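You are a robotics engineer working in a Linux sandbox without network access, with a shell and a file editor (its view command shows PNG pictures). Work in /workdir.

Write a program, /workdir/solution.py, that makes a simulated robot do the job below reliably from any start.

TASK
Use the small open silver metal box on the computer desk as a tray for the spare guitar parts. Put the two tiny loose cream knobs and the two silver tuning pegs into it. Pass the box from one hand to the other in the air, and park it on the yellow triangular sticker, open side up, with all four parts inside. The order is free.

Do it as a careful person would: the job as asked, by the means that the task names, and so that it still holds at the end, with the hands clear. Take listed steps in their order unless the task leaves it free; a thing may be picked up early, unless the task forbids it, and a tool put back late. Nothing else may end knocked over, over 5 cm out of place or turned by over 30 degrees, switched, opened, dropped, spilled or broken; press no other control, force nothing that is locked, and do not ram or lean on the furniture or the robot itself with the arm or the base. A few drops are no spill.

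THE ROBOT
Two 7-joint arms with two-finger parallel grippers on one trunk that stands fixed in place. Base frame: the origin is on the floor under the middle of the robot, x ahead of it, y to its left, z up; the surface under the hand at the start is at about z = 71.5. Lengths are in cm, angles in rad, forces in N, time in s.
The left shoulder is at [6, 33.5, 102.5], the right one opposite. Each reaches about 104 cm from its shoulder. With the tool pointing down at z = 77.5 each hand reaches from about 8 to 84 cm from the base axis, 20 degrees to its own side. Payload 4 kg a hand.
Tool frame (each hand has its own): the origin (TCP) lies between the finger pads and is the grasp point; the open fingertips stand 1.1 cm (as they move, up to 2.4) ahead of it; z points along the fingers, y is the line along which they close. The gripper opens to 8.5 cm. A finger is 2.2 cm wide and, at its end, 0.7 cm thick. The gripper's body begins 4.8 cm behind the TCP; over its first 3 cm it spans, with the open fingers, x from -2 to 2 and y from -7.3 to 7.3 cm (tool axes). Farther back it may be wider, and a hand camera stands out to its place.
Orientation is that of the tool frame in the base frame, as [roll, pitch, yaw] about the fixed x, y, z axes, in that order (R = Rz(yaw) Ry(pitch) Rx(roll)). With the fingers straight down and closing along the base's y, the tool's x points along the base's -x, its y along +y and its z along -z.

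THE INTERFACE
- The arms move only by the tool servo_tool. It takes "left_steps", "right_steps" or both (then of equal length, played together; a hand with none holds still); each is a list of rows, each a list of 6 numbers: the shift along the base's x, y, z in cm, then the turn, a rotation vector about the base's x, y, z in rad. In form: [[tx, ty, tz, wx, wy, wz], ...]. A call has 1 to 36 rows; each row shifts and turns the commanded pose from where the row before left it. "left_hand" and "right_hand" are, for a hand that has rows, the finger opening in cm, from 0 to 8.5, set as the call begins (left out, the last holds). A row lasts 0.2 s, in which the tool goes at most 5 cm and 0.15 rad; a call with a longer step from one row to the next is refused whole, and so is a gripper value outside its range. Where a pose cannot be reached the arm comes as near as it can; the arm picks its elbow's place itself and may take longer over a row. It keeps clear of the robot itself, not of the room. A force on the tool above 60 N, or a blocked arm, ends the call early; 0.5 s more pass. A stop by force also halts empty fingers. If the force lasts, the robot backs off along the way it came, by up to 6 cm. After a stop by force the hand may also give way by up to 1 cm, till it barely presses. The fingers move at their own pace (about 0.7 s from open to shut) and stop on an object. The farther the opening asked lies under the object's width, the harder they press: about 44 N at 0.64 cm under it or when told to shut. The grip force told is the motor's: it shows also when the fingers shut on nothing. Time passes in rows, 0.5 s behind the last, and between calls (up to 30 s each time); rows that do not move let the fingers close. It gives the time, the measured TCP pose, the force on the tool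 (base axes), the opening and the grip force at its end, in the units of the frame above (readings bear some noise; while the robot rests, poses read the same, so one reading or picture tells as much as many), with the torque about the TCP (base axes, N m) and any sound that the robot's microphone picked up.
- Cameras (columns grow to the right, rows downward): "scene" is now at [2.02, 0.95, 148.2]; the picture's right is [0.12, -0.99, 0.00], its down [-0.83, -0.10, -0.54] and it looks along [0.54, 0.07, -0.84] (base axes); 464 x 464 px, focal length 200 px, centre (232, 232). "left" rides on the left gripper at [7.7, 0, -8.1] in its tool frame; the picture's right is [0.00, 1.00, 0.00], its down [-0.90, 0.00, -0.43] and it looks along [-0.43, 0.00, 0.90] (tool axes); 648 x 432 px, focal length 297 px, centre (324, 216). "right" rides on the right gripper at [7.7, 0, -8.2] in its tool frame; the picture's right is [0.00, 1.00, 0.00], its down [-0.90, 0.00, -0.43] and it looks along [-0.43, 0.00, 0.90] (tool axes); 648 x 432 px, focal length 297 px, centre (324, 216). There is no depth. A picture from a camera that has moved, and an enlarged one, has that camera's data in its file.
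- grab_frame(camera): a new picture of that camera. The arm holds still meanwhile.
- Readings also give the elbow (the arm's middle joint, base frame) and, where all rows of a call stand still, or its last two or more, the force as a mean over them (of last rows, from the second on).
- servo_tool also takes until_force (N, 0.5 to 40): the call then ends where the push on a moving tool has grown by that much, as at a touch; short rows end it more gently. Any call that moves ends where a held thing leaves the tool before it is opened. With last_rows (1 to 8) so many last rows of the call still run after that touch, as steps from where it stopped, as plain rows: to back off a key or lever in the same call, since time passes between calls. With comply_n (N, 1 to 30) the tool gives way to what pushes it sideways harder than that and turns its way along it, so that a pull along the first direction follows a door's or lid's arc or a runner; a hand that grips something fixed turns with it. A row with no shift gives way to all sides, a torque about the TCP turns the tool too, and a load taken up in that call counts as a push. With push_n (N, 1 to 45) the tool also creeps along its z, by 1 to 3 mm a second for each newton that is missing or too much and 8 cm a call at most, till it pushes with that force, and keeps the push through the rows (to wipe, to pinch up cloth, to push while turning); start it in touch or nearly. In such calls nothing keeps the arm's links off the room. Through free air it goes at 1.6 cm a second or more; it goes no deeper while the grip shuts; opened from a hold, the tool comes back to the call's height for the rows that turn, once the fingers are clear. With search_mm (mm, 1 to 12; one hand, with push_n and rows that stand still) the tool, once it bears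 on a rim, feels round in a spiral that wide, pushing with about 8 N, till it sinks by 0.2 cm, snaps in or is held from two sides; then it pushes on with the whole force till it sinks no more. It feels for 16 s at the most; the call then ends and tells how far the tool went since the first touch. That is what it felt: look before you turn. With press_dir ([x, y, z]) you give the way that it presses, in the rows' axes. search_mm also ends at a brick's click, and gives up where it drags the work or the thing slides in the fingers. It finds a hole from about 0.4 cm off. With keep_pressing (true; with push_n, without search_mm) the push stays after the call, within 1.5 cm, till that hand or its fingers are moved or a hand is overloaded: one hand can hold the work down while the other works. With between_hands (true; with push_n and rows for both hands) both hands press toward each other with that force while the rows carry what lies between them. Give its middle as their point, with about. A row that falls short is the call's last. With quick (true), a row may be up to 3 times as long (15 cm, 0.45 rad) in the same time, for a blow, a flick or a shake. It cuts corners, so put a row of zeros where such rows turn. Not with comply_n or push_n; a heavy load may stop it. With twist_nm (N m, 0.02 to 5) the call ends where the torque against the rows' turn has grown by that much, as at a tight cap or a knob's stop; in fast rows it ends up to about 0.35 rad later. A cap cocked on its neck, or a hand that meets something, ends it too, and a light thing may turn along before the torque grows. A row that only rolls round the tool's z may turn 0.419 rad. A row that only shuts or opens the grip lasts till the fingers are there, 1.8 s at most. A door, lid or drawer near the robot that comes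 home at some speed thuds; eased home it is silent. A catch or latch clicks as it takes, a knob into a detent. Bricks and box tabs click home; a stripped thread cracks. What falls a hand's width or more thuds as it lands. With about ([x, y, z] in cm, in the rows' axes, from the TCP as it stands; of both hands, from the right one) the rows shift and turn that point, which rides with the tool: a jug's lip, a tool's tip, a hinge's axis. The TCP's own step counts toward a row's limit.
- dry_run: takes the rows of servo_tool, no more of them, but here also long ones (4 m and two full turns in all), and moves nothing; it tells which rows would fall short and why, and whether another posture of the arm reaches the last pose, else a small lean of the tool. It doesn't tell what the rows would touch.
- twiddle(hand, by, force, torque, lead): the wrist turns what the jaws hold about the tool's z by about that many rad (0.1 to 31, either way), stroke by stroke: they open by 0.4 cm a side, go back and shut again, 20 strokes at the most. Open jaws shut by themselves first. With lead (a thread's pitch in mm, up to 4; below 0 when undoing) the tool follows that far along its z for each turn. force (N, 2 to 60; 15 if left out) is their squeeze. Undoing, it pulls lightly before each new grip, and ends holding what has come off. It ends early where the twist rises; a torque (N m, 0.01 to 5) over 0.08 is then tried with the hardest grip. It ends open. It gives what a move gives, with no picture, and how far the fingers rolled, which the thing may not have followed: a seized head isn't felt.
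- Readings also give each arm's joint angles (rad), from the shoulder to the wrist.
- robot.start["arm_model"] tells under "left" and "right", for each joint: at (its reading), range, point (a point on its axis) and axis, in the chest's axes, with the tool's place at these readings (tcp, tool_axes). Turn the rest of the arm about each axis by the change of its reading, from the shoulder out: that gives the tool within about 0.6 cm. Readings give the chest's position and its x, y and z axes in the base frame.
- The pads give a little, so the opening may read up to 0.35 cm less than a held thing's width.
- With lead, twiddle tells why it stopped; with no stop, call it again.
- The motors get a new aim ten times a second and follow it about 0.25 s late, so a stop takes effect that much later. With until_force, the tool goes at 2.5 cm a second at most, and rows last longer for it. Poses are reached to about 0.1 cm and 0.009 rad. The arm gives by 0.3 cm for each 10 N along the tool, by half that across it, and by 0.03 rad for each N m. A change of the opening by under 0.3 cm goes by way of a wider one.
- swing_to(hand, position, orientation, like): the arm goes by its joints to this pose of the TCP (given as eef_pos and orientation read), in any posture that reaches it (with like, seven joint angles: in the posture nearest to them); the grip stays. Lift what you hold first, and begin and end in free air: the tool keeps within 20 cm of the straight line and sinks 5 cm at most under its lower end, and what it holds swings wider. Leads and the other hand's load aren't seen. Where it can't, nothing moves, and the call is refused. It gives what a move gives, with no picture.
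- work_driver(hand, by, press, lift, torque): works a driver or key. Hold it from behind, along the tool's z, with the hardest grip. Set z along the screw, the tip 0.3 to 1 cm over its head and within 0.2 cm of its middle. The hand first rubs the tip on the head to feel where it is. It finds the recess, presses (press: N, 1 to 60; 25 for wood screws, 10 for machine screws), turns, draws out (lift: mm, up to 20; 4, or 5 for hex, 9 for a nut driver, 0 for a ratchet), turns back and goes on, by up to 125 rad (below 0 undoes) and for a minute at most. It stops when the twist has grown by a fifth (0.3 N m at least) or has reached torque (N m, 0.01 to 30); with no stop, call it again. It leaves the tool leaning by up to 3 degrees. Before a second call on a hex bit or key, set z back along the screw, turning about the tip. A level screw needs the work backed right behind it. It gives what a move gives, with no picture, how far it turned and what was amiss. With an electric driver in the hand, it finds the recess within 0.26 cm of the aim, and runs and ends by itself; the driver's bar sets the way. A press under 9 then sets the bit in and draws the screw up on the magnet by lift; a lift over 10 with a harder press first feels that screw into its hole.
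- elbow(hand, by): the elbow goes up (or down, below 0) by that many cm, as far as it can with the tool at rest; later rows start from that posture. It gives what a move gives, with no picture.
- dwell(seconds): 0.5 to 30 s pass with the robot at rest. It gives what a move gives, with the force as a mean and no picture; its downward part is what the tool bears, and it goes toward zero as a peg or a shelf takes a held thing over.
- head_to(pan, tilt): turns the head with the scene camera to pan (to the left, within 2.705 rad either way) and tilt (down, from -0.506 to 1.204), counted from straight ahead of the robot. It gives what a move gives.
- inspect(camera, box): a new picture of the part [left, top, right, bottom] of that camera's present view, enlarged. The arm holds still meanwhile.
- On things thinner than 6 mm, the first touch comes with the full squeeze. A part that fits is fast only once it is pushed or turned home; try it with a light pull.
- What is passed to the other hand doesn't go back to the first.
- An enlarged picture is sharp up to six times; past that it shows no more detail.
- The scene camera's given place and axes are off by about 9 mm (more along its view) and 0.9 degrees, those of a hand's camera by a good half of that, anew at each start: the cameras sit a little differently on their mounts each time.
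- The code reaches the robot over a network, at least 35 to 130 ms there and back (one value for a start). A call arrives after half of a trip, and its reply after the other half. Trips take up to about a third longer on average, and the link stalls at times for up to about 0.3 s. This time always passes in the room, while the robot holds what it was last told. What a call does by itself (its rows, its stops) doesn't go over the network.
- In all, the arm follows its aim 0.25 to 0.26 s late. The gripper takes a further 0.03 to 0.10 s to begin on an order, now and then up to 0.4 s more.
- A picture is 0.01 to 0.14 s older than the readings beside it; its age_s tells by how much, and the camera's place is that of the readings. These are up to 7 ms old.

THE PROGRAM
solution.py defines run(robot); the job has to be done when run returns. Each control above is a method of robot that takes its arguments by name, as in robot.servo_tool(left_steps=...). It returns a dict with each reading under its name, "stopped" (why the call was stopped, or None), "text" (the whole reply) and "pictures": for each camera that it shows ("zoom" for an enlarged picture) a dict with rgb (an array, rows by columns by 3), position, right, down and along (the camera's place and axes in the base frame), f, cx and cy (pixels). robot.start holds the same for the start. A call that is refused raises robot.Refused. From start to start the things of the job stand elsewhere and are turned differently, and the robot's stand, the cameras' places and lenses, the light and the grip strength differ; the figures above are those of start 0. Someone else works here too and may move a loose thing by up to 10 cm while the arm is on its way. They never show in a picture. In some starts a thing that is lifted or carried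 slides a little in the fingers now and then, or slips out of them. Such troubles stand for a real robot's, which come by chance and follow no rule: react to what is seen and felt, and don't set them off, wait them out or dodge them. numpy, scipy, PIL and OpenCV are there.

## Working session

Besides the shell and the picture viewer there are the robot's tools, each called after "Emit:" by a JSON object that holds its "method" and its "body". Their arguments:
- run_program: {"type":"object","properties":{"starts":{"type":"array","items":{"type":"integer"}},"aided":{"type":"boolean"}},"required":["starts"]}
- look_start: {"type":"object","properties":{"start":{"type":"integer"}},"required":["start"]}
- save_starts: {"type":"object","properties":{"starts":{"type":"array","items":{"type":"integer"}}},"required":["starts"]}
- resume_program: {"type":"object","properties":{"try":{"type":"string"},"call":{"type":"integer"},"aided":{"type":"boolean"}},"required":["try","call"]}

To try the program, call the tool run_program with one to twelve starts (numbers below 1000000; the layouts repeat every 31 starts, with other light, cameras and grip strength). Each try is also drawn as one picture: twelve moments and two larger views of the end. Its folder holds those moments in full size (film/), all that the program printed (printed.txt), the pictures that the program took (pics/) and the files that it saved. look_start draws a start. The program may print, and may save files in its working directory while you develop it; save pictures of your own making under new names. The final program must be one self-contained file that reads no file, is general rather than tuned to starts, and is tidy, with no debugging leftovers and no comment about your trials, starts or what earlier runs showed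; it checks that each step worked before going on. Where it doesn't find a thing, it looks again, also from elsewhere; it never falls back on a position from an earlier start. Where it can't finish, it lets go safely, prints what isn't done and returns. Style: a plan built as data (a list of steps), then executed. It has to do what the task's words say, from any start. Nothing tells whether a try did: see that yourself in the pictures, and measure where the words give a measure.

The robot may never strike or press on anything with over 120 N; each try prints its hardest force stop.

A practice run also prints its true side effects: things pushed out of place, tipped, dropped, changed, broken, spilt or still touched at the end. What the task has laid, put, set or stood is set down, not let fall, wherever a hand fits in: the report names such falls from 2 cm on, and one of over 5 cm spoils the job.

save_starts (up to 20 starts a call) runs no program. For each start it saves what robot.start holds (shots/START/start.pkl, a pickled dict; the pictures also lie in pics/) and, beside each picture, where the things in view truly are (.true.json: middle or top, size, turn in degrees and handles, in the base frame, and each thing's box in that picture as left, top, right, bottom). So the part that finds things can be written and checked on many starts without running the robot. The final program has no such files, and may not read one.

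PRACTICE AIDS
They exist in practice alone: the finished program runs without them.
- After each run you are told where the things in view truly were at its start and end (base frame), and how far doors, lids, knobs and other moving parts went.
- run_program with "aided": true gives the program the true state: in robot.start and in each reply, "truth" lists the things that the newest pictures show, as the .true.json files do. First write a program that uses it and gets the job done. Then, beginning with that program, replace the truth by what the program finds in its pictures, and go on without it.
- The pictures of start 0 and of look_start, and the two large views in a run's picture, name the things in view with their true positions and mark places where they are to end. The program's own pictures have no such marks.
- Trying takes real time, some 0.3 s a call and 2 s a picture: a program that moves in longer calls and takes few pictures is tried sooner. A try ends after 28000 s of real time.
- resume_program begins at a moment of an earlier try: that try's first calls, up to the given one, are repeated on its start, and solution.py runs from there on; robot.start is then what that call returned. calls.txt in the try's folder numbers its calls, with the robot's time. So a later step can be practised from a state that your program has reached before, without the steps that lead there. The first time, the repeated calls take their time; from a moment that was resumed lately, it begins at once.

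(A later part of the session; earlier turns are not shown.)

```bash
cd /workdir; cat src/40_grasps*; wc -l src/*
```

```text
# ---------------------------------------------------------------- ways to hold things

@dataclass
class Grip:
    """Where the pads meet a thing, in its frame. Without an axis they close across its z from any side."""
    point: tuple
    axis: tuple
    width: float
    opening: float
    depth: float        # how far the pads' lowest corner goes below the point
    cost: float = 0.0
    offsets: tuple = (0.0,)

    def fits(self, width):
        """Whether fingers that have shut to this width hold the thing as planned."""
        return max(self.width - 0.4, self.width / 2) < width < self.width + 0.7


GRIPS = {
    "knob": [Grip((0, 0, 1.2), None, 1.1, opening, 0.65, cost, (0, -0.3, 0.3, -0.55, 0.55))
             for opening, cost in ((3.0, 0), (2.2, 0.5))]
    + [Grip((0, 0, 0.9), (0, 0, 1), 1.8, 3.4, 0.45)],               # both ends
    "peg": [Grip((-1.0, 0, 2.45), None, 0.6, 2.6, 0.55),            # post
            Grip((-1.1, 0, 0.7), (0, 1, 0), 1.6, 3.6, 0.45, 1.0),   # body
            Grip((1.55, 0, 0.87), (0, 1, 0), 1.75, 3.6, 0.6, 1.2),  # button
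            Grip((1.55, 0, 0.87), (0, 0, 1), 1.75, 3.6, 0.6, 1.2),
            Grip((0, 0, 0.75), (1, 0, 0), 4.3, 6.0, 0.5, 2.0)],     # both ends
    "box": [Grip((x, 0, 2.4), (0, 1, 0), BOX_WIDTH, 8.5, 1.3, 0.1 * abs(x)) for x in (-4.2, -3, 0, 3, 4.2)]
    + [Grip((s * (BOX_LENGTH - WALL) / 2, 0, 2.5), (1, 0, 0), WALL, 2.6, 1.1, 2.0) for s in (-1, 1)]
    + [Grip((x, s * (BOX_WIDTH - WALL) / 2, 2.5), (0, 1, 0), WALL, 2.6, 1.1, 2.5)
       for x in (-3, 0, 3) for s in (-1, 1)],
}
ASKEW = Grip((0, 0, 0.85), None, 1.75, 3.0, 0.45, 2.5, (0, -0.3, 0.3))      # for a lying knob, from any side
TILTS = (0, 10, 20, 28, 35, 42, 48, 54, 60, 66)
SCOOP_TILTS = (54, 60, 64, 68, 71, 74, 76)


@dataclass
class Grasp:
    tool: np.ndarray
    grip: Grip
    cost: float


def tool_at(corner, azimuth, tilt, flipped, width):
    """The tool pose that puts the pads' lowest corner on a point."""
    axes = aim(azimuth, tilt, flipped)
    return pose(corner + axes @ (PAD_HALF if flipped else -PAD_HALF, 0, -tip_reach(width)), axes)


def chord_middle(depth, tilt):
    """How far the middle of the pads' level chord, `depth` over their lowest corner, lies ahead of that corner."""
    t = np.radians(max(tilt, 0.01))
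    return (min(depth / np.tan(t), (2 * PAD_HALF - depth * np.sin(t)) / np.cos(t)) - depth * np.tan(t)) / 2


def grasps_of(thing, scooping=False):
    """For each grip that suits the way the thing lies, its grasps from all sides. They lean with a leaning box.

    Scooping grasps reach far under things: they hold with the very fingertips, nearly level, with the camera on top.
    """
    base = thing.frame if thing.kind == "box" else pose()
    thing = Thing(thing.kind, np.linalg.inv(base) @ thing.frame)
    axes, lowest = thing.frame[:3, :3], thing.bottom()
    lying = abs(axes[2, 2]) < 0.9
    for grip in GRIPS[thing.kind] + ([ASKEW] if lying and thing.kind == "knob" else []):
        rolling = grip.axis is None and lying
        if grip is ASKEW or grip.axis is None and not lying:
            azimuths = np.arange(0, 360, 5 if scooping else 10)
        else:
            closing = unit(np.cross(UP, axes[:, 2])) if rolling else axes @ grip.axis
            if abs(closing[2]) > 0.35:
                continue
            azimuths = heading(closing) + np.array([-90, 90])
        point = carry(thing.frame, grip.point)
        depth = min(grip.depth + 0.1 * scooping, point[2] - lowest - (0.1 if rolling else 0.25))
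        if scooping:
            holds = [(tilt, True, beyond, 2 - 3 * beyond) for tilt in SCOOP_TILTS for beyond in (0.05, 0.25, 0.5)]
        else:
            holds = [(tilt, flipped, offset - chord_middle(depth, tilt), 0.3 * flipped + 4 * offset ** 2 + abs(offset))
                     for tilt, flipped, offset in itertools.product(TILTS, (False, True), grip.offsets)]
        aheads = [about_z(azimuth)[:, 0] for azimuth in azimuths]
        yield grip, [Grasp(base @ tool_at(point - depth * UP + beyond * ahead, azimuth, tilt, flipped, grip.width),
                           grip, grip.cost + 2 * rolling + (tilt / 40) ** 2 + cost)
                     for azimuth, ahead in zip(azimuths, aheads) for tilt, flipped, beyond, cost in holds]


def shortfall(clearance, wanted):
    """A cost that grows from 0 to 1 as a clearance shrinks from what is wanted to nothing."""
    return np.maximum(1 - clearance / wanted, 0) ** 2


   113 src/10_head.py
   353 src/20_world.py
    92 src/40_grasps.py
   240 src/45_paths.py
   248 src/50_body.py
   293 src/60_planner.py
   142 src/62_views.py
   128 src/63_fit.py
    95 src/64_find.py
   293 src/65_look.py
   292 src/80_job.py
  2289 total
```

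```bash
cd /workdir; cat src/80_job.py
```

```text
# ---------------------------------------------------------------- the job

class Job:
    """The actions of the plan and the tests of their results. Each action can be begun again after trouble."""

    def __init__(self, robot):
        self.body = Body(robot)
        self.planner = Planner(self.body)
        self.eyes = Eyes(self.body)
        self.has_passed = self.has_reviewed = False

    def holder(self, kind):
        return next((hand for hand, load in self.body.loads.items() if load and load.thing.kind == kind), None)

    def in_the_way(self):
        return [thing for thing in self.body.things
                if thing.kind != "box" and np.linalg.norm(thing.place - self.body.sticker) < 7]

    # Tests.

    def surveyed(self):
        return self.body.sticker is not None

    def nothing_fallen(self):
        return not self.body.fallen

    def sticker_free(self):
        return self.parked() or self.holder("box") or not self.in_the_way()

    def passed(self):
        return self.has_passed

    def parked(self):
        return not self.holder("box") and any(np.linalg.norm(box.place - self.body.sticker) < 1.3
                                              for box in self.body.known("box"))

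    def stowed(self, kind, count):
        return sum(part.kind == kind for part in self.body.contents) >= count

    def reviewed(self):
        return self.has_reviewed

    def hands_clear(self):
        body = self.body
        return not body.held() and all(np.linalg.norm(body.tool(hand)[:3, 3] - thing.place) > 20
                                       for hand in HANDS for thing in body.things)

    # Parts of actions.

    def close_on(self, hand, thing, way, grip):
        """Feels its way from a standoff to a grasp, shuts the fingers and checks that they hold the thing."""
        body = self.body
        passed = sum(1 for _ in itertools.takewhile(lambda tool: body.feel(hand, tool, 0.5, touch=5) < 0.45, way[1:]))
        blocked = passed < len(way) - 1
        if not blocked:
            body.fingers(hand, 0)
        width = body.opening(hand)
        if blocked or not grip.fits(width):
            if thing not in body.held():
                body.lose(thing)
            body.fingers(hand, grip.opening)
            for tool in way[passed::-1]:
                body.line(hand, tool)
            raise Trouble(f"the {hand} hand " + ("was blocked" if blocked else f"shut to {width:.2f} cm")
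                          + f" at the {thing.kind}")
        body.loads[hand] = Load.taken(thing, way[-1], grip)
        body.loads[hand].width = width

    def take(self, thing, *options):
        """Picks a thing up, after a close look, for the first option (hands, sequel) that works; tells the hand."""
        body = self.body
        for _ in range(4):
            picks = (self.planner.pick(thing, *option, scooping) for scooping in (False, True) for option in options)
            pick = next(filter(None, picks), None)
            if pick is None:
                body.lose(thing)
                raise Trouble(f"no way to take the {thing.kind}")
            hand, grip, before = pick.hand, pick.grip, thing.frame
            body.rest(OTHER[hand])
            body.fingers(hand, min(grip.opening, body.opening(hand)))
            body.travel(hand, pick.posture)
            body.fingers(hand, grip.opening)
            if self.eyes.check(hand, thing) is False:
                raise Trouble(f"the {thing.kind} is no longer where it was seen")
            if grip.axis is None:
                change = pose(carry(thing.frame, grip.point) - carry(before, grip.point))
            else:
                change = thing.frame @ np.linalg.inv(before)
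            if close(pick.way_in[-1], change @ pick.way_in[-1], 0.5, 0.1):
                self.close_on(hand, thing, change @ pick.way_in, grip)
                for near in body.things:
                    if np.linalg.norm(near.place - thing.place) < 5:
                        near.views = []
                for tool in change @ pick.way_out:
                    body.line(hand, tool, step=0.8)
                return hand
        raise Trouble(f"the {thing.kind} does not stay in place")

    def let_go(self, hand, opening):
        self.body.held()
        self.body.loads[hand] = None
        self.body.fingers(hand, opening)
        self.has_reviewed = False

    def set_down(self, hand, choose):
        """Stands a load on the desk, at the tool pose that a method of the planner chooses."""
        body, eyes, load = self.body, self.eyes, self.body.loads[hand]
        thing = load.thing
        routes, _, tool = choose(hand, load)
        if tool is None:
            raise Trouble(f"no room to set the {thing.kind} down")
        body.rest(OTHER[hand])
        body.travel(hand, routes.best(body.joints(hand)))
        body.line(hand, shifted(tool, 3 * UP))
        if body.feel(hand, shifted(tool, -UP), step=0.25, touch=3) > (2 if thing.kind == "box" else 3):
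            body.line(hand, shifted(tool, HOVER * UP))
            if thing.kind == "box" and eyes.look(OTHER[hand], *eyes.looks_at(thing.place, 26)[0][1:]):
                eyes.check_box_in(hand)
            raise Trouble(f"the {thing.kind} met something above the desk")
        self.let_go(hand, load.grip.opening)
        thing.frame, thing.views = tool @ load.frame, []
        body.line(hand, backed(body.tool(hand), STANDOFF))
        eyes.confirm(thing, hand)

    def put_aside(self, kinds=("knob", "peg")):
        for kind in kinds:
            if self.holder(kind):
                self.set_down(self.holder(kind), self.planner.aside)

    # Actions.

    def look_around(self):
        self.eyes.survey()

    def find_fallen(self):
        self.eyes.search(self.body.fallen.pop())

    def free_sticker(self):
        self.put_aside()
        for part in self.in_the_way()[:1]:
            self.take(part, (HANDS, self.planner.aside))
            self.put_aside()

    def pass_box(self):
        """Where the box is badly placed for the giver, or badly held for the taker, it is set down and taken anew."""
        body, planner = self.body, self.planner
        giver, taker = "right", "left"
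        self.put_aside()
        if not self.holder("box"):
            self.take(self.eyes.find("box"), ([giver], planner.meeting), (HANDS, planner.aside))
        if self.holder("box") != giver:
            return self.put_aside(["box"])
        load = body.loads[giver]
        body.rest(taker)
        routes, _, take = planner.meeting(giver, load)
        if take is None:
            self.put_aside(["box"])
            raise Trouble("no place to pass the box")
        body.travel(giver, routes.best(body.joints(giver)))
        planned = body.tool(giver) @ load.frame @ take.tool
        routes = body.routes(taker, [backed(planned, STANDOFF), planned], body.other_arm(taker))
        if not len(routes):
            raise Trouble("the box is out of the other hand's reach")
        body.fingers(taker, take.grip.opening)
        taken = Load.taken(load.thing, load.thing.frame @ take.tool, take.grip)
        body.travel(taker, routes.best(body.joints(taker), planner.park(taker, taken)[0] or None))
        self.eyes.check_box_in(giver)
        tool = body.tool(giver) @ load.frame @ take.tool
        if not close(planned, tool, 1.2, 0.12):
            raise Trouble(f"the box has slid in the {giver} hand")
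        body.held()
        try:
            self.close_on(taker, load.thing, [backed(tool, back) for back in (STANDOFF, STANDOFF / 2, 0)], take.grip)
        except Trouble:
            self.put_aside(["box"])
            raise
        self.let_go(giver, load.grip.opening)
        self.has_passed = True
        body.line(giver, backed(body.tool(giver), STANDOFF))
        self.eyes.check_box_in(taker)

    def park_box(self):
        self.put_aside()
        if not self.holder("box"):
            box = self.eyes.find("box")
            if self.parked():
                return
            self.take(box, (["left"], self.planner.park))
        self.set_down(self.holder("box"), self.planner.park)

    def stow(self, kind, _):
        """Puts a part into the box. A hand that cannot reach in there sets it down for the other one."""
        body, planner, eyes = self.body, self.planner, self.eyes
        box, hand = eyes.find("box"), self.holder(kind)
        if not hand:
            self.put_aside()
            part = eyes.find(kind)
            if part is None:
                return
            hand = self.take(part, (HANDS, planner.drop), (HANDS, planner.aside))
        load = body.loads[hand]
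        routes, _, tool = planner.drop(hand, load)
        if tool is None:
            return self.put_aside()
        before = box.frame
        body.rest(OTHER[hand])
        body.travel(hand, routes.best(body.joints(hand)))
        if eyes.check(hand, box) is False or not close(before, box.frame, 0.6, 0.1):
            raise Trouble("the box is no longer where it was parked")
        tool = box.frame @ np.linalg.inv(before) @ tool
        body.line(hand, shifted(tool, (HOVER - 0.5) * UP))
        short = body.feel(hand, tool, step=0.5, touch=2.5)
        if short > 0.5 and body.held() and load.thing.bottom() - box.place[2] > FLOOR + 2:
            body.line(hand, shifted(tool, HOVER * UP), step=0.8)
            box.views = []
            self.put_aside()
            raise Trouble(f"the {kind} was stopped above the box's floor")
        self.let_go(hand, load.width + RELEASE)
        part = load.thing
        part.views, part.frame = [], shifted(part.frame, (box.place[2] + FLOOR - part.bottom()) * UP)
        body.line(hand, shifted(tool, HOVER * UP), step=0.8)
        eyes.check_stowed(hand, part, box)
        if not eyes.confirm(box, hand) or not inside(box, part):
            part.views = []
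            raise Trouble(f"the box was gone from under the {kind}")
        body.stow(part, box)

    def review(self):
        """Looks from well away at the box, and round it for any part that was not seen to lie in it."""
        body, eyes = self.body, self.eyes
        box = eyes.find("box")
        views = eyes.look_from(eyes.looks_at(box.place, 36))
        if not views or not eyes.check(views[-1].hand, box):
            raise Trouble("the box was not seen where it was parked")
        for kind in {part.kind for part in body.contents if not part.views}:
            score, stray = eyes.pick_out_near(kind, views, box.place, STRAY + 2)
            if score > SURE[kind]:
                body.contents.remove(next(part for part in body.contents if part.kind == kind and not part.views))
                body.things.append(stray)
                raise Trouble(f"a {kind} lies beside the box")
        self.has_reviewed = True

    def clear_hands(self):
        """Takes both hands away, after setting down whatever they still hold."""
        self.put_aside(["knob", "peg", "box"])
        for hand in HANDS:
            self.body.rest(hand)


@dataclass(frozen=True)
class Step:
    name: str
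    action: Callable
    done: Callable
    arguments: tuple = ()
    needs: Callable = Job.surveyed


PLAN = [
    Step("find the desk and the things on it", Job.look_around, Job.surveyed, needs=lambda job: True),
    Step("find what has slipped out of a hand", Job.find_fallen, Job.nothing_fallen),
    Step("take parts off the sticker", Job.free_sticker, Job.sticker_free),
    Step("pass the box from the right hand to the left", Job.pass_box, Job.passed),
    Step("park the box on the sticker", Job.park_box, Job.parked, needs=Job.passed),
    Step("put the first knob into the box", Job.stow, Job.stowed, ("knob", 1), Job.parked),
    Step("put the second knob into the box", Job.stow, Job.stowed, ("knob", 2), Job.parked),
    Step("put the first peg into the box", Job.stow, Job.stowed, ("peg", 1), Job.parked),
    Step("put the second peg into the box", Job.stow, Job.stowed, ("peg", 2), Job.parked),
    Step("look the result over", Job.review, Job.reviewed, needs=Job.parked),
    Step("take the hands away", Job.clear_hands, Job.hands_clear),
]
ATTEMPTS = 8        # for each step; a search that finds nothing counts as three


def run(robot):
    """Always works on the first step that is not done, so that what has come undone is done again."""
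    job, attempts = Job(robot), Counter()

    def undone():
        return [step for step in PLAN if not (step.needs(job) and step.done(job, *step.arguments))]

    while step := next((step for step in undone() if step.needs(job) and attempts[step] < ATTEMPTS), None):
        attempts[step] += 1
        try:
            step.action(job, *step.arguments)
        except Exception as trouble:    # whatever goes wrong, the plan must still reach its last step
            print(f"trouble in '{step.name}': {trouble}")
            attempts[step] += 2 * isinstance(trouble, NotFound)
    for step in undone():
        print("not done:", step.name)
    if not undone():
        print("the box stands on the sticker with all four parts in it")
```

```bash
cd /workdir; cut -c1-200 runs/029_start38/trace.txt | sed -n '/check #138/,/check #216/p' | head -120; ls runs/029_start38; cat /tmp/r.py; cat dev/x4.py
```

```text
  check #138 [1.03, 1.03, 1.04] knob True [  9.07 -23.8    0.79] err[ 0.04 -0.05  0.05] lean99/100 0s
    #139 t766.8 servo r [  7.53 -24.13   6.28] az20 t28 w2.99 F0.9  
    #140 t769.0 servo r [  9.32 -23.38   2.82] az20 t28 w2.99 F1.2  
    #141 t770.4 servo r [  9.33 -23.29   2.92] az20 t28 w1.1 F2.8  
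    #142 t771.6 servo r [  9.33 -23.3    2.82] az20 t28 w2.99 F0.5  
    #143 t772.4 servo r [  9.2  -23.44   2.83] az20 t28 w2.99 F1.2  
    #144 t773.7 servo r [  7.56 -24.2    6.5 ] az20 t28 w2.99 F1.1  
    #145 t774.9 servo r [  5.74 -24.7    9.77] az19 t28 w2.99 F0.8  
trouble (20, 28) the right hand shut to 1.10 cm at the knob
    #146 t778.1 swing r [  4.9  -21.64  15.03] az-30 t5 w2.99 F0.6  
    #147 t779.7 servo r [  4.88 -21.57  15.04] az-31 t5 w8.5 F0.5  
trouble (40, 28) no way to take the knob
    #152 t781.5 swing r [  4.88 -21.57  15.05] az-31 t5 w8.5 F0.4  
    #157 t784.1 servo r [  4.88 -21.56  15.05] az-31 t5 w3.0 F1.0  
    #158 t786.2 swing r [  5.91 -20.33   9.82] az-40 t28 w3.0 F0.4  
  check #159 [1.2, 1.2, 1.2] knob True [  8.64 -23.52   0.79] err[ 0.06 -0.04  0.05] lean99/100 0s
    #160 t788.7 servo r [  7.5  -21.61   6.42] az-40 t28 w3.0 F0.6  
    #161 t791.1 servo r [  8.9  -22.76   2.92] az-40 t28 w3.0 F1.3  
    #162 t792.6 servo r [  8.84 -22.37   3.56] az-38 t28 w0.0 F8.2  
    #163 t794.4 servo r [  8.82 -22.35   3.52] az-38 t28 w2.99 F1.6  
    #164 t795.2 servo r [  8.86 -22.68   3.08] az-40 t28 w3.06 F11.1  
    #165 t796.5 servo r [  7.3  -22.04   5.46] az-42 t28 w2.98 F1.0  
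trouble (65, 28) the right hand fell short of its aim (None)
    #166 t797.9 servo r [  7.4  -22.06  10.04] az-42 t28 w2.98 F1.2  
    #167 t799.6 swing r [  4.83 -21.6   15.09] az-31 t5 w2.98 F1.2  
    #168 t801.2 servo r [  4.82 -21.56  15.02] az-31 t5 w8.49 F1.6  
    #173 t803.9 servo r [  4.82 -21.56  15.02] az-31 t5 w3.01 F0.7  
    #174 t810.0 swing r [  3.99 -25.06   7.94] az20 t48 w3.01 F0.8  
  check #175 [0.89, 0.89, 0.89] knob True [ 10.02 -23.15   0.79] err[ 0.2  -0.02  0.05] lean99/100 0s
    #176 t812.7 servo r [  6.99 -23.93   5.32] az20 t48 w3.01 F0.6  
    #177 t814.9 servo r [  9.88 -23.03   2.67] az20 t48 w3.01 F0.4  
    #178 t816.4 servo r [  9.79 -23.04   2.63] az20 t48 w1.49 F0.9  
    #179 t817.4 servo r [  9.8  -22.89   4.27] az20 t48 w1.49 F1.1  
    #180 t820.5 swing r [ 11.71 -21.88   5.17] az10 t48 w0.03 F0.7  STOP ng left the tool; the commanded pose is now the measured one
    #181 t822.2 dwell r [ 11.73 -21.9    5.21] az9 t48 w0.03 F0.8 ['thud'] 
    #182 t823.4 servo r [ 11.72 -21.89   5.21] az10 t48 w1.5 F0.4  
trouble (25, 48) the knob slipped out of the right hand
    #183 t824.9 servo r [ 11.73 -21.91   9.99] az10 t48 w1.5 F0.5  
    #184 t829.0 swing r [  4.87 -21.6   15.07] az-29 t5 w1.5 F1.3  
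    #185 t830.6 servo r [  4.86 -21.59  15.05] az-29 t5 w8.49 F0.5  
    #188 t835.3 servo r [  4.86 -21.59  15.06] az-29 t5 w2.94 F1.2  
    #189 t841.2 swing r [-12.83 -37.83  17.31] az-177 t34 w2.94 F0.9  
    #190 t842.9 swing r [-15.27 -43.    16.65] az163 t46 w2.94 F1.6  
    #191 t846.8 swing r [ -5.55 -41.18  12.72] az96 t53 w2.94 F1.0  
    #192 t848.5 swing r [  5.82 -58.81   8.62] az58 t42 w2.94 F0.6  
    #193 t849.5 swing r [  8.47 -62.27   9.06] az50 t42 w2.94 F0.8  
  check #194 [] knob None [ 12.44 -57.48   0.  ] err[0. 0. 0.] lean0/0 0s
    #195 t852.0 servo r [ 10.17 -60.16   5.92] az50 t42 w2.94 F0.5  
    #196 t854.3 servo r [ 11.99 -58.19   3.12] az50 t42 w2.94 F1.0  
    #197 t855.5 servo r [ 11.98 -58.22   3.13] az50 t42 w1.03 F0.6  
    #198 t856.5 servo r [ 11.4  -58.61   3.75] az50 t42 w1.03 F0.5  
    #199 t859.4 servo r [  8.04 -62.85   9.81] az50 t42 w1.03 F0.8  
    #200 t888.0 swing r [  6.24 -64.73   4.67] az45 t31 w1.03 F0.6  
    #201 t889.3 swing r [  6.52 -58.86   5.  ] az47 t28 w1.03 F0.4  
    #202 t890.9 swing r [  4.37 -52.65   4.88] az52 t20 w1.03 F0.9  
    #203 t893.2 swing r [  3.79 -50.26   4.76] az48 t15 w0.0 F0.9  STOP ng left the tool; the commanded pose is now the measured one
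    #204 t894.8 dwell r [  3.79 -50.26   4.75] az48 t15 w0.0 F0.6  
    #205 t896.0 servo r [  3.79 -50.26   4.76] az48 t15 w0.99 F0.9  
trouble None the knob slipped out of the right hand
    #206 t897.0 servo r [  3.8  -50.34   7.41] az48 t15 w0.99 F1.7  
    #207 t901.0 swing r [ -8.56 -42.17   5.26] az126 t15 w0.99 F0.5  
    #208 t904.8 swing r [ -8.44 -29.06   9.95] az139 t15 w0.99 F1.3  
    #209 t910.2 swing r [  4.86 -21.58  15.02] az-31 t5 w0.99 F0.4  
    #210 t912.0 servo r [  4.86 -21.58  15.02] az-31 t5 w8.48 F1.0  
    #213 t916.5 servo r [  4.86 -21.58  15.02] az-31 t5 w3.0 F0.5  
    #214 t920.1 swing r [ -3.   -41.96   8.94] az-75 t13 w3.0 F0.9  
    #215 t922.0 swing r [  1.52 -52.21  10.73] az-40 t20 w3.0 F0.5  
  check #216 [1.12, 1.14, 1.14] knob True [  4.15 -54.34   0.  ] err[ 0.12 -0.03  0.  ] lean0/0 0s
calls.txt
film
film.png
log.pkl
pics
printed.txt
solution.py
trace.txt
_go=grasps_of; WANT=[None]
def grasps_of(thing,scooping=False):
    for g,gs in _go(thing,scooping):
        if WANT[0] is None or thing.kind!='knob' or lean(thing.frame)<30: yield g,gs
        elif g is ASKEW:
            o=[x for x in gs if abs(np.degrees(np.arcsin(min(1,abs(x.tool[:3,1]@thing.frame[:3,2]))))-WANT[0][0])<8 and abs(np.degrees(np.arccos(min(1,-x.tool[2,2])))-WANT[0][1])<1]
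            if o: yield g,o
def _run(robot):
    job,b,e=setup(robot); job.has_passed=True; H='right'
    A,B=(10.96,-32.99,0),(13.1,-56.7,0)
    b.things=b.things[:3]+[Thing('knob',b.desk@pose(B))]
    b.line('right',backed(b.tool('right'),5))
    b.things.append(Thing('knob',b.desk@pose(A))); until(job,'peg',1); b.things=[t for t in b.things if t.kind!='knob' or t.place[1]<0]
    e.look('right',np.array(A),-30,5,26); spot=carry(b.desk,(9,-24,0)); c=carry(b.desk,np.array(A)+.9*UP); up=True
    trials=[(60,0),(20,28),(40,28),(65,28),(25,48),(45,48),(70,48),(35,42)]
    for _ in range(16):
        if not trials: break
        try:
            p=c*(1,1,0)+b.desk[2,3]*UP
            if up: k=Thing('knob',pose(p)); WANT[0]=None
            else: e.snap(H); k,_=fit([e.snap(H,c,4)],'knob',resting('knob',p,RESTS['knob'][2:]),0.6); WANT[0]=trials.pop(0)
            b.things.append(k)
            def seq(hand,load):
                for az in(-30,-60,0,-90):
                  for fl in(0,1):
                    for t in range(0,76,2):
                        A=aim(az,t,fl); tp=np.degrees(np.arccos(np.clip(A[2]@load.up,-1,1)))
                        if abs(tp-50*up)<2.5:
                            S=pose(spot-A@load.frame[:3,3],A); S=shifted(S,UP*(spot[2]+.4-Thing('knob',S@load.frame).bottom()))
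                            S=shifted(S,UP*max(0,.35-Obstacles(b.furniture()[:1]).clearance(S[None],hand_balls(3))[0]))
                            if Obstacles(b.furniture()+b.loose(but=[k])).clearance(S[None],hand_balls(3))[0]>.3:
                                r=b.routes(hand,[shifted(S,2*UP),S,backed(S,7)])
                                if len(r): return r,0,S
                return (),np.inf,None
            job.take(k,([H],seq)); load=b.loads[H]; r,_,S=seq(H,load); w=[load.width,b.opening(H)]
            b.travel(H,r.best(b.joints(H))); b.call('dwell',seconds=10); w.append(b.opening(H)); b.line(H,S,step=1); b.held(); b.loads[H]=None; b.things.remove(k)
            print('take',WANT[0],w)
            b.fingers(H,3); b.line(H,backed(b.tool(H),7),step=3); b.call('dwell',seconds=3)
        except Trouble as tr:
            print('trouble',WANT[0],tr); b.things=[t for t in b.things if t is not k]
            if b.loads[H]: break
            b.rise(H,10)
        b.lost=[]; e.look(H,_L(spot),-30,5,26)
        t=min(knobs_true(b,e),key=lambda t:np.linalg.norm(t['centre']-spot)); c=np.array(t['centre']); up=t['tilt']<20
def knobs_true(b,e):
    b.call('grab_frame',camera='right')
    return [t for t in _truth[0] if NAMES.get(t['name'])=='knob']
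def goto(b,H,poses):
    r=b.routes(H,poses)
    if not len(r): return False
    b.travel(H,r.best(b.joints(H))); return True
def series(job,c,trials,spot=(9.5,-30,0)):
    b,e=job.body,job.eyes; H='right'; spot=carry(b.desk,spot); c=carry(b.desk,c); up=True
    for h,tip in trials:
        try:
            p=c*(1,1,0)+b.desk[2,3]*UP
            if up: k=Thing('knob',pose(p))
            else:
                e.snap(H); k,_=fit([e.snap(H,c,4)],'knob',resting('knob',p,RESTS['knob'][1:]),0.6)
            b.things.append(k)
            def seq(hand,load):
                best=None
                for az in (-60,-90,-30,-120,0,-150):
                  for fl in (0,1):
                    for t in range(0,76,2):
                        A=aim(az,t,fl); tp=np.degrees(np.arccos(np.clip(A[2]@load.frame[:3,2],-1,1)))
                        if abs(tp-tip)<2.5:
                            S=pose(spot-A@load.frame[:3,3],A); S=shifted(S,UP*(spot[2]+h-Thing('knob',S@load.frame).bottom()))
                            if Obstacles(b.furniture()+b.loose(but=[k])).clearance(S[None],hand_balls(3))[0]>.3:
                                r=b.routes(hand,[shifted(S,2*UP),S,backed(S,7)])
                                if len(r): return r,0,S
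                return (),np.inf,None
            job.take(k,([H],seq)); load=b.loads[H]; r,_,S=seq(H,load); note=''
            try:
                b.travel(H,r.best(b.joints(H))); b.line(H,S,step=1); b.held(); b.loads[H]=None; b.things.remove(k)
            except Trouble as tr: note=f'{tr} at h{k.bottom()-spot[2]:.1f} tip{lean(k.frame):.0f}'
            b.fingers(H,3); q=carry(k.frame,0.9*UP); b.lost=[]
            b.line(H,backed(b.tool(H),7),step=3); b.call('dwell',seconds=4)
            t=min(knobs_true(b,e),key=lambda t:np.linalg.norm(t['centre']-q),default=None)
            if t is None or np.linalg.norm((t['centre']-q)[:2])>3 or t['tilt']>20:
                e.look(H,_L(spot if t is None else np.array(t['centre'])),-30,5,26)
                t=min(knobs_true(b,e),key=lambda t:np.linalg.norm(t['centre']-q),default=None)
            if t is None: print('drop',h,tip,'not in view',note); break
            print('drop',h,tip,f"moved {np.linalg.norm((t['centre']-q)[:2]):.1f}",'tilt',t['tilt'],note)
            c=np.array(t['centre']); up=t['tilt']<20
        except Trouble as tr:
            print('trouble',h,tip,tr); b.lost=[]; b.things=[t for t in b.things if t is not k]
            if b.loads[H]: break
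```

```bash
cd /workdir; cat src/60_planner.py
```

```text
# ---------------------------------------------------------------- choosing poses

STANDOFF = 8.0      # how far before a thing the hand stops for a last look
HOVER = 5.0         # how high over its place a thing is brought before it is lowered
PASS_HEIGHT = 6.0
RELEASE = 0.7       # how much the fingers open inside the box


@dataclass
class Pick:
    hand: str
    grip: Grip
    way_in: np.ndarray      # poses from the standoff to the grasp
    way_out: np.ndarray
    posture: np.ndarray


def inside(box, thing):
    x, y, z = carry(np.linalg.inv(box.frame), carry(thing.frame, (0, 0, 0.6)))
    return abs(x) < BOX_LENGTH / 2 and abs(y) < BOX_WIDTH / 2 and 0 < z < BOX_HEIGHT


def filled(balls):
    """The balls, with more of them in between."""
    middles = ((balls[:, None] + balls) / 2).reshape(-1, 4)
    return np.vstack([balls, middles[np.unique(np.round(middles[:, :3] / 0.7), axis=0, return_index=True)[1]]])


class Planner:
    """Picks, from many candidates, the poses that leave the most room and that the arms can reach."""

    def __init__(self, body):
        self.body = body
        self.takes = []     # each grip of the box with its grasps, in the box's frame
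        for grip, grasps in grasps_of(Thing("box", np.eye(4))):
            room = INSIDES["box"].clearance(np.array([g.tool for g in grasps]), finger_balls(grip.opening))
            if room.max() > 0.3:
                self.takes.append((grip, list(itertools.compress(grasps, room > 0.3))))

    def clear_grasps(self, thing, scooping):
        """The grasps at which the hand touches nothing, best first. Unless it scoops, it can come straight in."""
        body = self.body
        fixed = body.furniture() + TRUNK + [s for box in body.known("box") if box is not thing for s in box.bulk()]
        furniture, itself = Obstacles(fixed), Obstacles(thing.solids())
        neighbours = body.loose(but=[thing])
        if thing.kind == "box":
            neighbours += [s for part in body.stowed(thing) for s in part.solids()]
        graze = 0.25 if thing.kind == "knob" else -0.1
        found = []
        for grip, grasps in grasps_of(thing, scooping):
            tools, costs = np.array([g.tool for g in grasps]), np.array([g.cost for g in grasps])
            kept = np.flatnonzero(np.any([arm.reaches(tools) for arm in body.arms.values()], 0))
            wide, shut = hand_balls(grip.opening), finger_balls(grip.width)
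            upper, pads = wide[wide[:, 3] > 0], wide[wide[:, 3] == 0]
            lifts = np.clip(0.15 - furniture.clearance(tools[kept], np.vstack([pads, shut[shut[:, 3] == 0]])), 0, 0.25)
            tools[kept], costs[kept] = shifted(tools[kept], lifts[:, None] * UP), costs[kept] + 6 * lifts
            if scooping:
                checks = [(furniture, upper, (0,), 0.0, 0.8, 6)]
            else:
                checks = [(furniture, upper, (0, 3, 5.5, STANDOFF), 0.5, 2.0, 3),
                          (furniture, pads, (3, 5.5, STANDOFF), 0.5, 1.5, 1)]
            checks += [(furniture, pads, (0,), 0.1, 0.2, 1), (itself, wide, (0, 1.5), 0.15, 0.4, 1),
                       (itself, finger_balls(grip.width + 0.5), (0,), 0.1, 0.2, 1)]
            if neighbours:
                checks += [(Obstacles(neighbours), wide, (0, 1, 2.5, 5), -graze, 0.8, 2),
                           (Obstacles(neighbours), shut, (0,), -graze, 0.6, 2)]
            for obstacles, balls, backs, least, wanted, weight in checks:
                room = np.min([obstacles.clearance(backed(tools[kept], back), balls) for back in backs], 0)
                costs[kept] += weight * shortfall(room, wanted)
                kept = kept[room > least]
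            found += [Grasp(tools[i], grip, costs[i]) for i in kept]
        return sorted(found, key=lambda grasp: grasp.cost)[:80 if scooping else None]

    def straight_ways(self, thing, grasp):
        """The way in along the fingers, and a way out: a little up where there is room, else from under things."""
        obstacles = Obstacles(self.body.furniture() + TRUNK + self.body.loose(but=[thing]))
        balls = np.vstack([hand_balls(grasp.grip.width), Load.taken(thing, grasp.tool, grasp.grip).balls()])
        back, side = -grasp.tool[:3, 2], grasp.tool[:3, 1]
        level, lift = unit(back * (1, 1, 0)), CARRY_HEIGHT[thing.kind] * UP
        options = [(UP, end) for end in (lift, lift + 2 * level, lift + 4 * level, 2.5 * UP + 3.5 * level,
                                         3.5 * UP + 2 * level, 4.5 * UP, 6 * back, 9 * back)]
        options += [(back, 9 * back)] + [(0.6 * UP, 0.6 * UP + slide, 3 * UP + slide)
                                         for slide in (6 * level, 6 * side, -6 * side, 10 * level, 9 * side, -9 * side)]
        best, highest = None, -np.inf
        for number, shifts in enumerate(options):
            if 2.2 - 0.05 * number < highest:
                break
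            poses = [shifted(grasp.tool, shift) for shift in shifts]
            room = obstacles.clearance(along(poses, 6), balls)
            merit = min(room[-1], 1.5) + min(room.min(), 0.7) - 0.05 * number
            if room[-1] > 1 and room.min() > -0.25 and merit > highest:
                best, highest = poses if number else poses[1:], merit
        return best and ([backed(grasp.tool, distance) for distance in (STANDOFF, STANDOFF / 2, 0)], best)

    def scooping_ways(self, thing, grasp):
        """A way in on which the fingers tip up as they go under something, and the same way out."""
        obstacles = Obstacles(self.body.furniture() + TRUNK + self.body.loose(but=[thing]))
        level = unit(-grasp.tool[:3, 2] * (1, 1, 0))
        side = np.cross(level, UP)
        near = shifted(grasp.tool, 1.5 * level + 0.2 * UP)
        tips = carry(near, (0, 0, tip_reach(grasp.grip.width)))
        ends = [shifted(turned(near, tips, side, turn), back * level + aside * side + up * UP)
                for back, aside, up, turn in itertools.product((2, 4, 6), (-1.5, 0, 1.5), (0.4, 1.2), (0, 6, 12, 18))]
        tracks = np.array([along([near, end], 5) for end in ends])
        wrist = np.array([(0, 0, -self.body.arms["right"].wrist, 6.5)])
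        hand_room, wrist_room = (obstacles.clearance(tracks.reshape(-1, 4, 4), balls).reshape(-1, 5)
                                 for balls in (hand_balls(grasp.grip.opening, fine=False), wrist))
        best = np.argmax(3 * np.minimum(hand_room[:, 1:].min(1), 0.4) + np.minimum(hand_room[:, -1], 1.5)
                         + 0.5 * np.minimum(wrist_room.min(1), 2))
        if hand_room[best].min() < 0 or hand_room[best, -1] < 0.6:
            return None
        return [*tracks[best, ::-2], grasp.tool], list(tracks[best, ::2])

    def pick(self, thing, hands, sequel, scooping):
        """The best pick for which `sequel(hand, load)` finds routes that go on from it, or None."""
        body, best, lowest, extras = self.body, None, np.inf, {}
        find_ways, margin = (self.scooping_ways, 0.2) if scooping else (self.straight_ways, 0.7)
        for grasp in self.clear_grasps(thing, scooping):
            if grasp.cost + 1.0 > lowest:
                break
            load = Load.taken(thing, grasp.tool, grasp.grip)
            crosswise = round(2 * load.frame[1, 0] ** 2) * (thing.kind == "peg")
            attitude = (*grasp.tool[2, :3], crosswise) if grasp.grip.axis is None else load.frame[:3].ravel()
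            for hand in hands:
                alike = (hand, grasp.grip.width, *np.round(attitude, 1))
                if grasp.cost + extras.get(alike, 0) + 0.5 > lowest or extras.get(alike) == np.inf:
                    continue
                ways = body.arms[hand].reaches(grasp.tool) and find_ways(thing, grasp)
                routes = body.routes(hand, ways[0] + ways[1][-1:], margin=margin) if ways else ()
                if not len(routes):
                    continue
                then, cost = sequel(hand, load)[:2]
                extras[alike] = cost + (then.cost.min() if len(then) else 0)
                if len(then):
                    cost += grasp.cost + (routes.cost + 0.4 * then.costs_from(routes.last).min(1)).min()
                    if cost < lowest:
                        lowest = cost
                        best = Pick(hand, grasp.grip, *map(np.array, ways), routes.best(body.joints(hand), then))
        return best

    def park(self, hand, load):
        return self.stand(hand, load, self.body.sticker)

    def stand(self, hand, load, spot):
        """The routes, cost and tool pose for setting a load down on a spot, pointing at the right shoulder."""
        body = self.body
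        bearing = heading(spot - body.arms["right"].shoulder)
        turns = np.arange(-90, 270, 10)
        axes = Rotation.align_vectors([UP], [load.up])[0].as_matrix() @ load.frame[:3, :3]
        rest = pose(-Thing(load.thing.kind, pose(axes=axes)).bottom() * UP, about_z(-heading(axes[:, 0])) @ axes)
        frames = np.array([pose(spot, about_z(bearing + turn)) @ rest for turn in turns])
        tools = frames @ np.linalg.inv(load.frame)
        around = Obstacles(body.furniture()[1:] + body.loose(but=[load.thing]))
        load_room = around.clearance(frames, load.thing.balls())
        hand_room = np.min([around.clearance(t, hand_balls(load.grip.opening))
                            for t in (tools, backed(tools, 3), shifted(tools, HOVER * UP))], 0)
        costs = 6 * np.sin(np.radians(turns)) ** 2 + 8 * shortfall(load_room, 4) + 3 * shortfall(hand_room, 2)
        for i in np.argsort(costs):
            if load_room[i] > 0.5 and hand_room[i] > 0.4:
                routes = body.routes(hand, [shifted(tools[i], HOVER * UP), tools[i], backed(tools[i], 6)])
                if len(routes) and routes.cost.min() < 3:
                    return routes, costs[i], tools[i]
        return (), np.inf, None

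    def aside(self, hand, load):
        """The same for a free place on the desk's front strip, clear of the sticker and in reach of both hands."""
        body = self.body
        places = carry(body.desk, [(x, y, 0) for x in (6, 9, 12) for y in range(-66, -8, 2)])
        room = Obstacles(body.furniture()[1:] + body.loose(but=[load.thing])).distance(places + 3 * UP)
        room = np.minimum(room, np.linalg.norm(places - body.sticker, axis=1) - 7)
        costs = 200 * shortfall(room, 8) + np.linalg.norm(places - carry(body.desk, (8, -26, 0)), axis=1)
        options = (self.stand(hand, load, place) for place in places[np.argsort(costs)[:8]])
        return next((option for option in options if len(option[0])), ((), np.inf, None))

    def takes_beside(self, load):
        """The grasps of a held box, in its frame, that leave room for the hand that holds it, best first."""
        giving = np.linalg.inv(load.frame)
        hand = Obstacles([s for back in (0, 3, 6) for s in hand_solids(backed(giving, back), load.grip.opening)])
        takes = []
        for grip, grasps in self.takes:
            tools = np.array([g.tool for g in grasps])
            room = np.min([hand.clearance(backed(tools, back), hand_balls(grip.opening)) for back in (0, 3)], 0)
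            takes += [Grasp(g.tool, grip, g.cost + 5 * shortfall(r, 3.5)) for g, r in zip(grasps, room) if r > 1.2]
        return sorted(takes, key=lambda grasp: grasp.cost)

    def meeting(self, giver, load):
        """The giver's routes, the cost and the taker's grasp for a pass in the air over the free desk."""
        body, taker, giving = self.body, OTHER[giver], np.linalg.inv(load.frame)
        sites = [(x, y, turn) for x in (7, 10) for y in (-10, -16, -22) for turn in range(0, 360, 15)]
        boxes = body.desk @ np.array([pose((x, y, PASS_HEIGHT), about_z(turn)) for x, y, turn in sites])
        around = Obstacles(body.furniture() + TRUNK + body.loose(but=[load.thing]))

        def room_for(tools, opening):
            balls = hand_balls(opening, fine=False)
            return np.min([around.clearance(backed(tools, back), balls) for back in (0, STANDOFF)], 0)

        def strain(arm, tools):
            line = tools[:, :3, 3] - arm.wrist * tools[:, :3, 2] - arm.shoulder
            return (np.where(arm.reaches(tools), 0, np.inf) + ((np.linalg.norm(line, axis=1) - 52) / 18) ** 2
                    - 1.5 * (unit(line) * tools[:, :3, 2]).sum(1))

        room = np.minimum(room_for(boxes @ giving, load.grip.opening), around.clearance(boxes, load.thing.balls()))
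        site_costs = np.where(room > 2.5, strain(body.arms[giver], boxes @ giving), np.inf)
        for take in self.takes_beside(load)[:8]:
            taken = Load.taken(load.thing, load.thing.frame @ take.tool, take.grip)
            parking, park_cost, _ = self.park(taker, taken)
            if not len(parking):
                continue
            tools = boxes @ take.tool
            costs = np.where(room_for(tools, take.grip.opening) > 2.5,
                             site_costs + strain(body.arms[taker], tools), np.inf)
            for i in np.argsort(costs)[:min(4, np.isfinite(costs).sum())]:
                gives = body.routes(giver, [boxes[i] @ giving, backed(boxes[i] @ giving, STANDOFF)],
                                    hand_solids(tools[i], take.grip.opening))
                if not len(gives):
                    continue
                arm = body.arms[giver].solids(gives.first[np.argmin(gives.cost)], load.grip.width)
                takings = body.routes(taker, [backed(tools[i], STANDOFF), tools[i]], arm)
                if len(takings):
                    cost = take.cost + park_cost + (takings.cost + 0.4 * parking.costs_from(takings.last).min(1)).min()
                    return gives, cost, take
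        return (), np.inf, None

    def drop(self, hand, load):
        """The routes, cost and tool pose for setting a part down in the box: on its floor, else on what it holds."""
        box, = self.body.known("box")
        for height, tipping in itertools.product((0.1, 1.4, 2.2), ((0, 30), (30, 80))):
            routes, cost, tool = self.drop_between(hand, load, box, *self.drop_poses(hand, load, box, height, tipping))
            if len(routes):
                break
        return routes, cost + 15 * height, tool

    def drop_poses(self, hand, load, box, height, tipping):
        """Tool poses that hold a part at a height over the box's floor, tipped within a range, and their costs.

        Knobs are packed towards the far end of the box and pegs towards the near one, so that the next one fits too.
        """
        held, fingers = load.balls(), finger_balls(load.width + RELEASE)
        natural = np.degrees(np.arccos(np.clip(-load.up[2], -1, 1)))
        outward = np.sign(box.frame[:3, 0] @ (box.place - self.body.arms["right"].shoulder))
        end = outward if load.thing.kind == "knob" else -outward
        first = all(part.kind != load.thing.kind for part in self.body.contents)
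        spots = np.array([(x, y, FLOOR + height) for x in np.arange(-4.5, 4.6, 0.3) for y in (-1.2, -0.5, 0, 0.5, 1.2)])
        tools, costs = [np.empty((0, 4, 4))], [np.empty(0)]
        for azimuth, tilt, flipped in itertools.product(range(0, 360, 15), {round(natural), 0, 15, 28, 40}, (0, 1)):
            axes = aim(azimuth, tilt, flipped)
            points = held[:, :3] @ axes.T
            low, high = (points - held[:, 3:]).min(0), (points + held[:, 3:]).max(0)
            origin = -(low + high) / 2
            origin[2] = -min(low[2], (fingers[:, :3] @ axes.T)[:, 2].min() - 0.1)
            tipped = np.degrees(np.arccos(np.clip(axes[2] @ load.up, -1, 1)))
            reached = self.body.arms[hand].reaches(box.frame @ pose(origin + HOVER * UP, axes))
            if tipping[0] <= tipped < tipping[1] and tilt < 60 and reached:
                spared = end * spots[:, 0] - (high[0] - low[0]) / 2
                tools.append(box.frame @ shifted(np.tile(pose(origin, axes), (len(spots), 1, 1)), spots))
                costs.append((tipped / 15) ** 2 + 0.5 * (4 - spared) + 5 * first * np.maximum(1.9 - spared, 0))
        return np.concatenate(tools), np.concatenate(costs)

    def drop_between(self, hand, load, box, tools, costs):
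        """The best of those poses at which the part and the fingers fit between the walls and the contents."""
        body = self.body
        held, fingers = load.balls(), finger_balls(load.width + RELEASE)
        contents = [s for thing in body.stowed(box) for s in thing.solids()]
        shadows = Obstacles([Solid(shifted(s.frame, -2 * UP), (*s.half[:2], s.half[2] + 2), s.pad, s.round)
                             if lean(s.frame) < 10 else s for s in contents]
                            + [s.within(box.frame) for s in box_walls(2.5, 9)])
        room = shadows.clearance(tools, held)
        room[room > 0.3] = shadows.clearance(tools[room > 0.3], filled(held))
        fits = room > 0.3
        falls = np.array([0, 0.6, 1.1])
        tools = np.concatenate([shifted(tools[fits], fall * UP) for fall in falls])
        costs = ((costs + 6 * shortfall(room, 0.9))[fits] + 1.5 * falls[:, None]).ravel()
        balls, pads = np.vstack([HAND_BODY, fingers]), fingers[fingers[:, 3] == 0]
        walls = Obstacles(contents + [s.within(box.frame) for s in box_walls(2.5)])
        around = Obstacles(body.furniture()[1:] + body.loose(but=[load.thing, box]) + box.solids())
        order, best, failed = np.argsort(costs), ((), np.inf, None), set()
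        for chunk in np.array_split(order, len(order) // 400 + 1):
            if not len(chunk) or costs[chunk[0]] > best[1]:
                break
            chunk = chunk[walls.clearance(tools[chunk], pads[::4]) > 0.2]
            room = np.minimum(walls.clearance(tools[chunk], pads), around.clearance(tools[chunk], balls))
            chunk, room = chunk[room > 0.2], room[room > 0.2]
            for cost, i in sorted(zip(costs[chunk] + 3 * shortfall(room, 0.7), chunk)):
                way, track = tools[i][:3, :3].tobytes(), along([tools[i], shifted(tools[i], HOVER * UP)], 6)
                if cost < best[1] and way not in failed and around.clearance(track, balls).min() > 0.2:
                    routes = body.routes(hand, [track[-1], tools[i]])
                    if len(routes) and routes.cost.min() < 4:
                        best = routes, cost, tools[i]
                    else:
                        failed.add(way)
        return best
```

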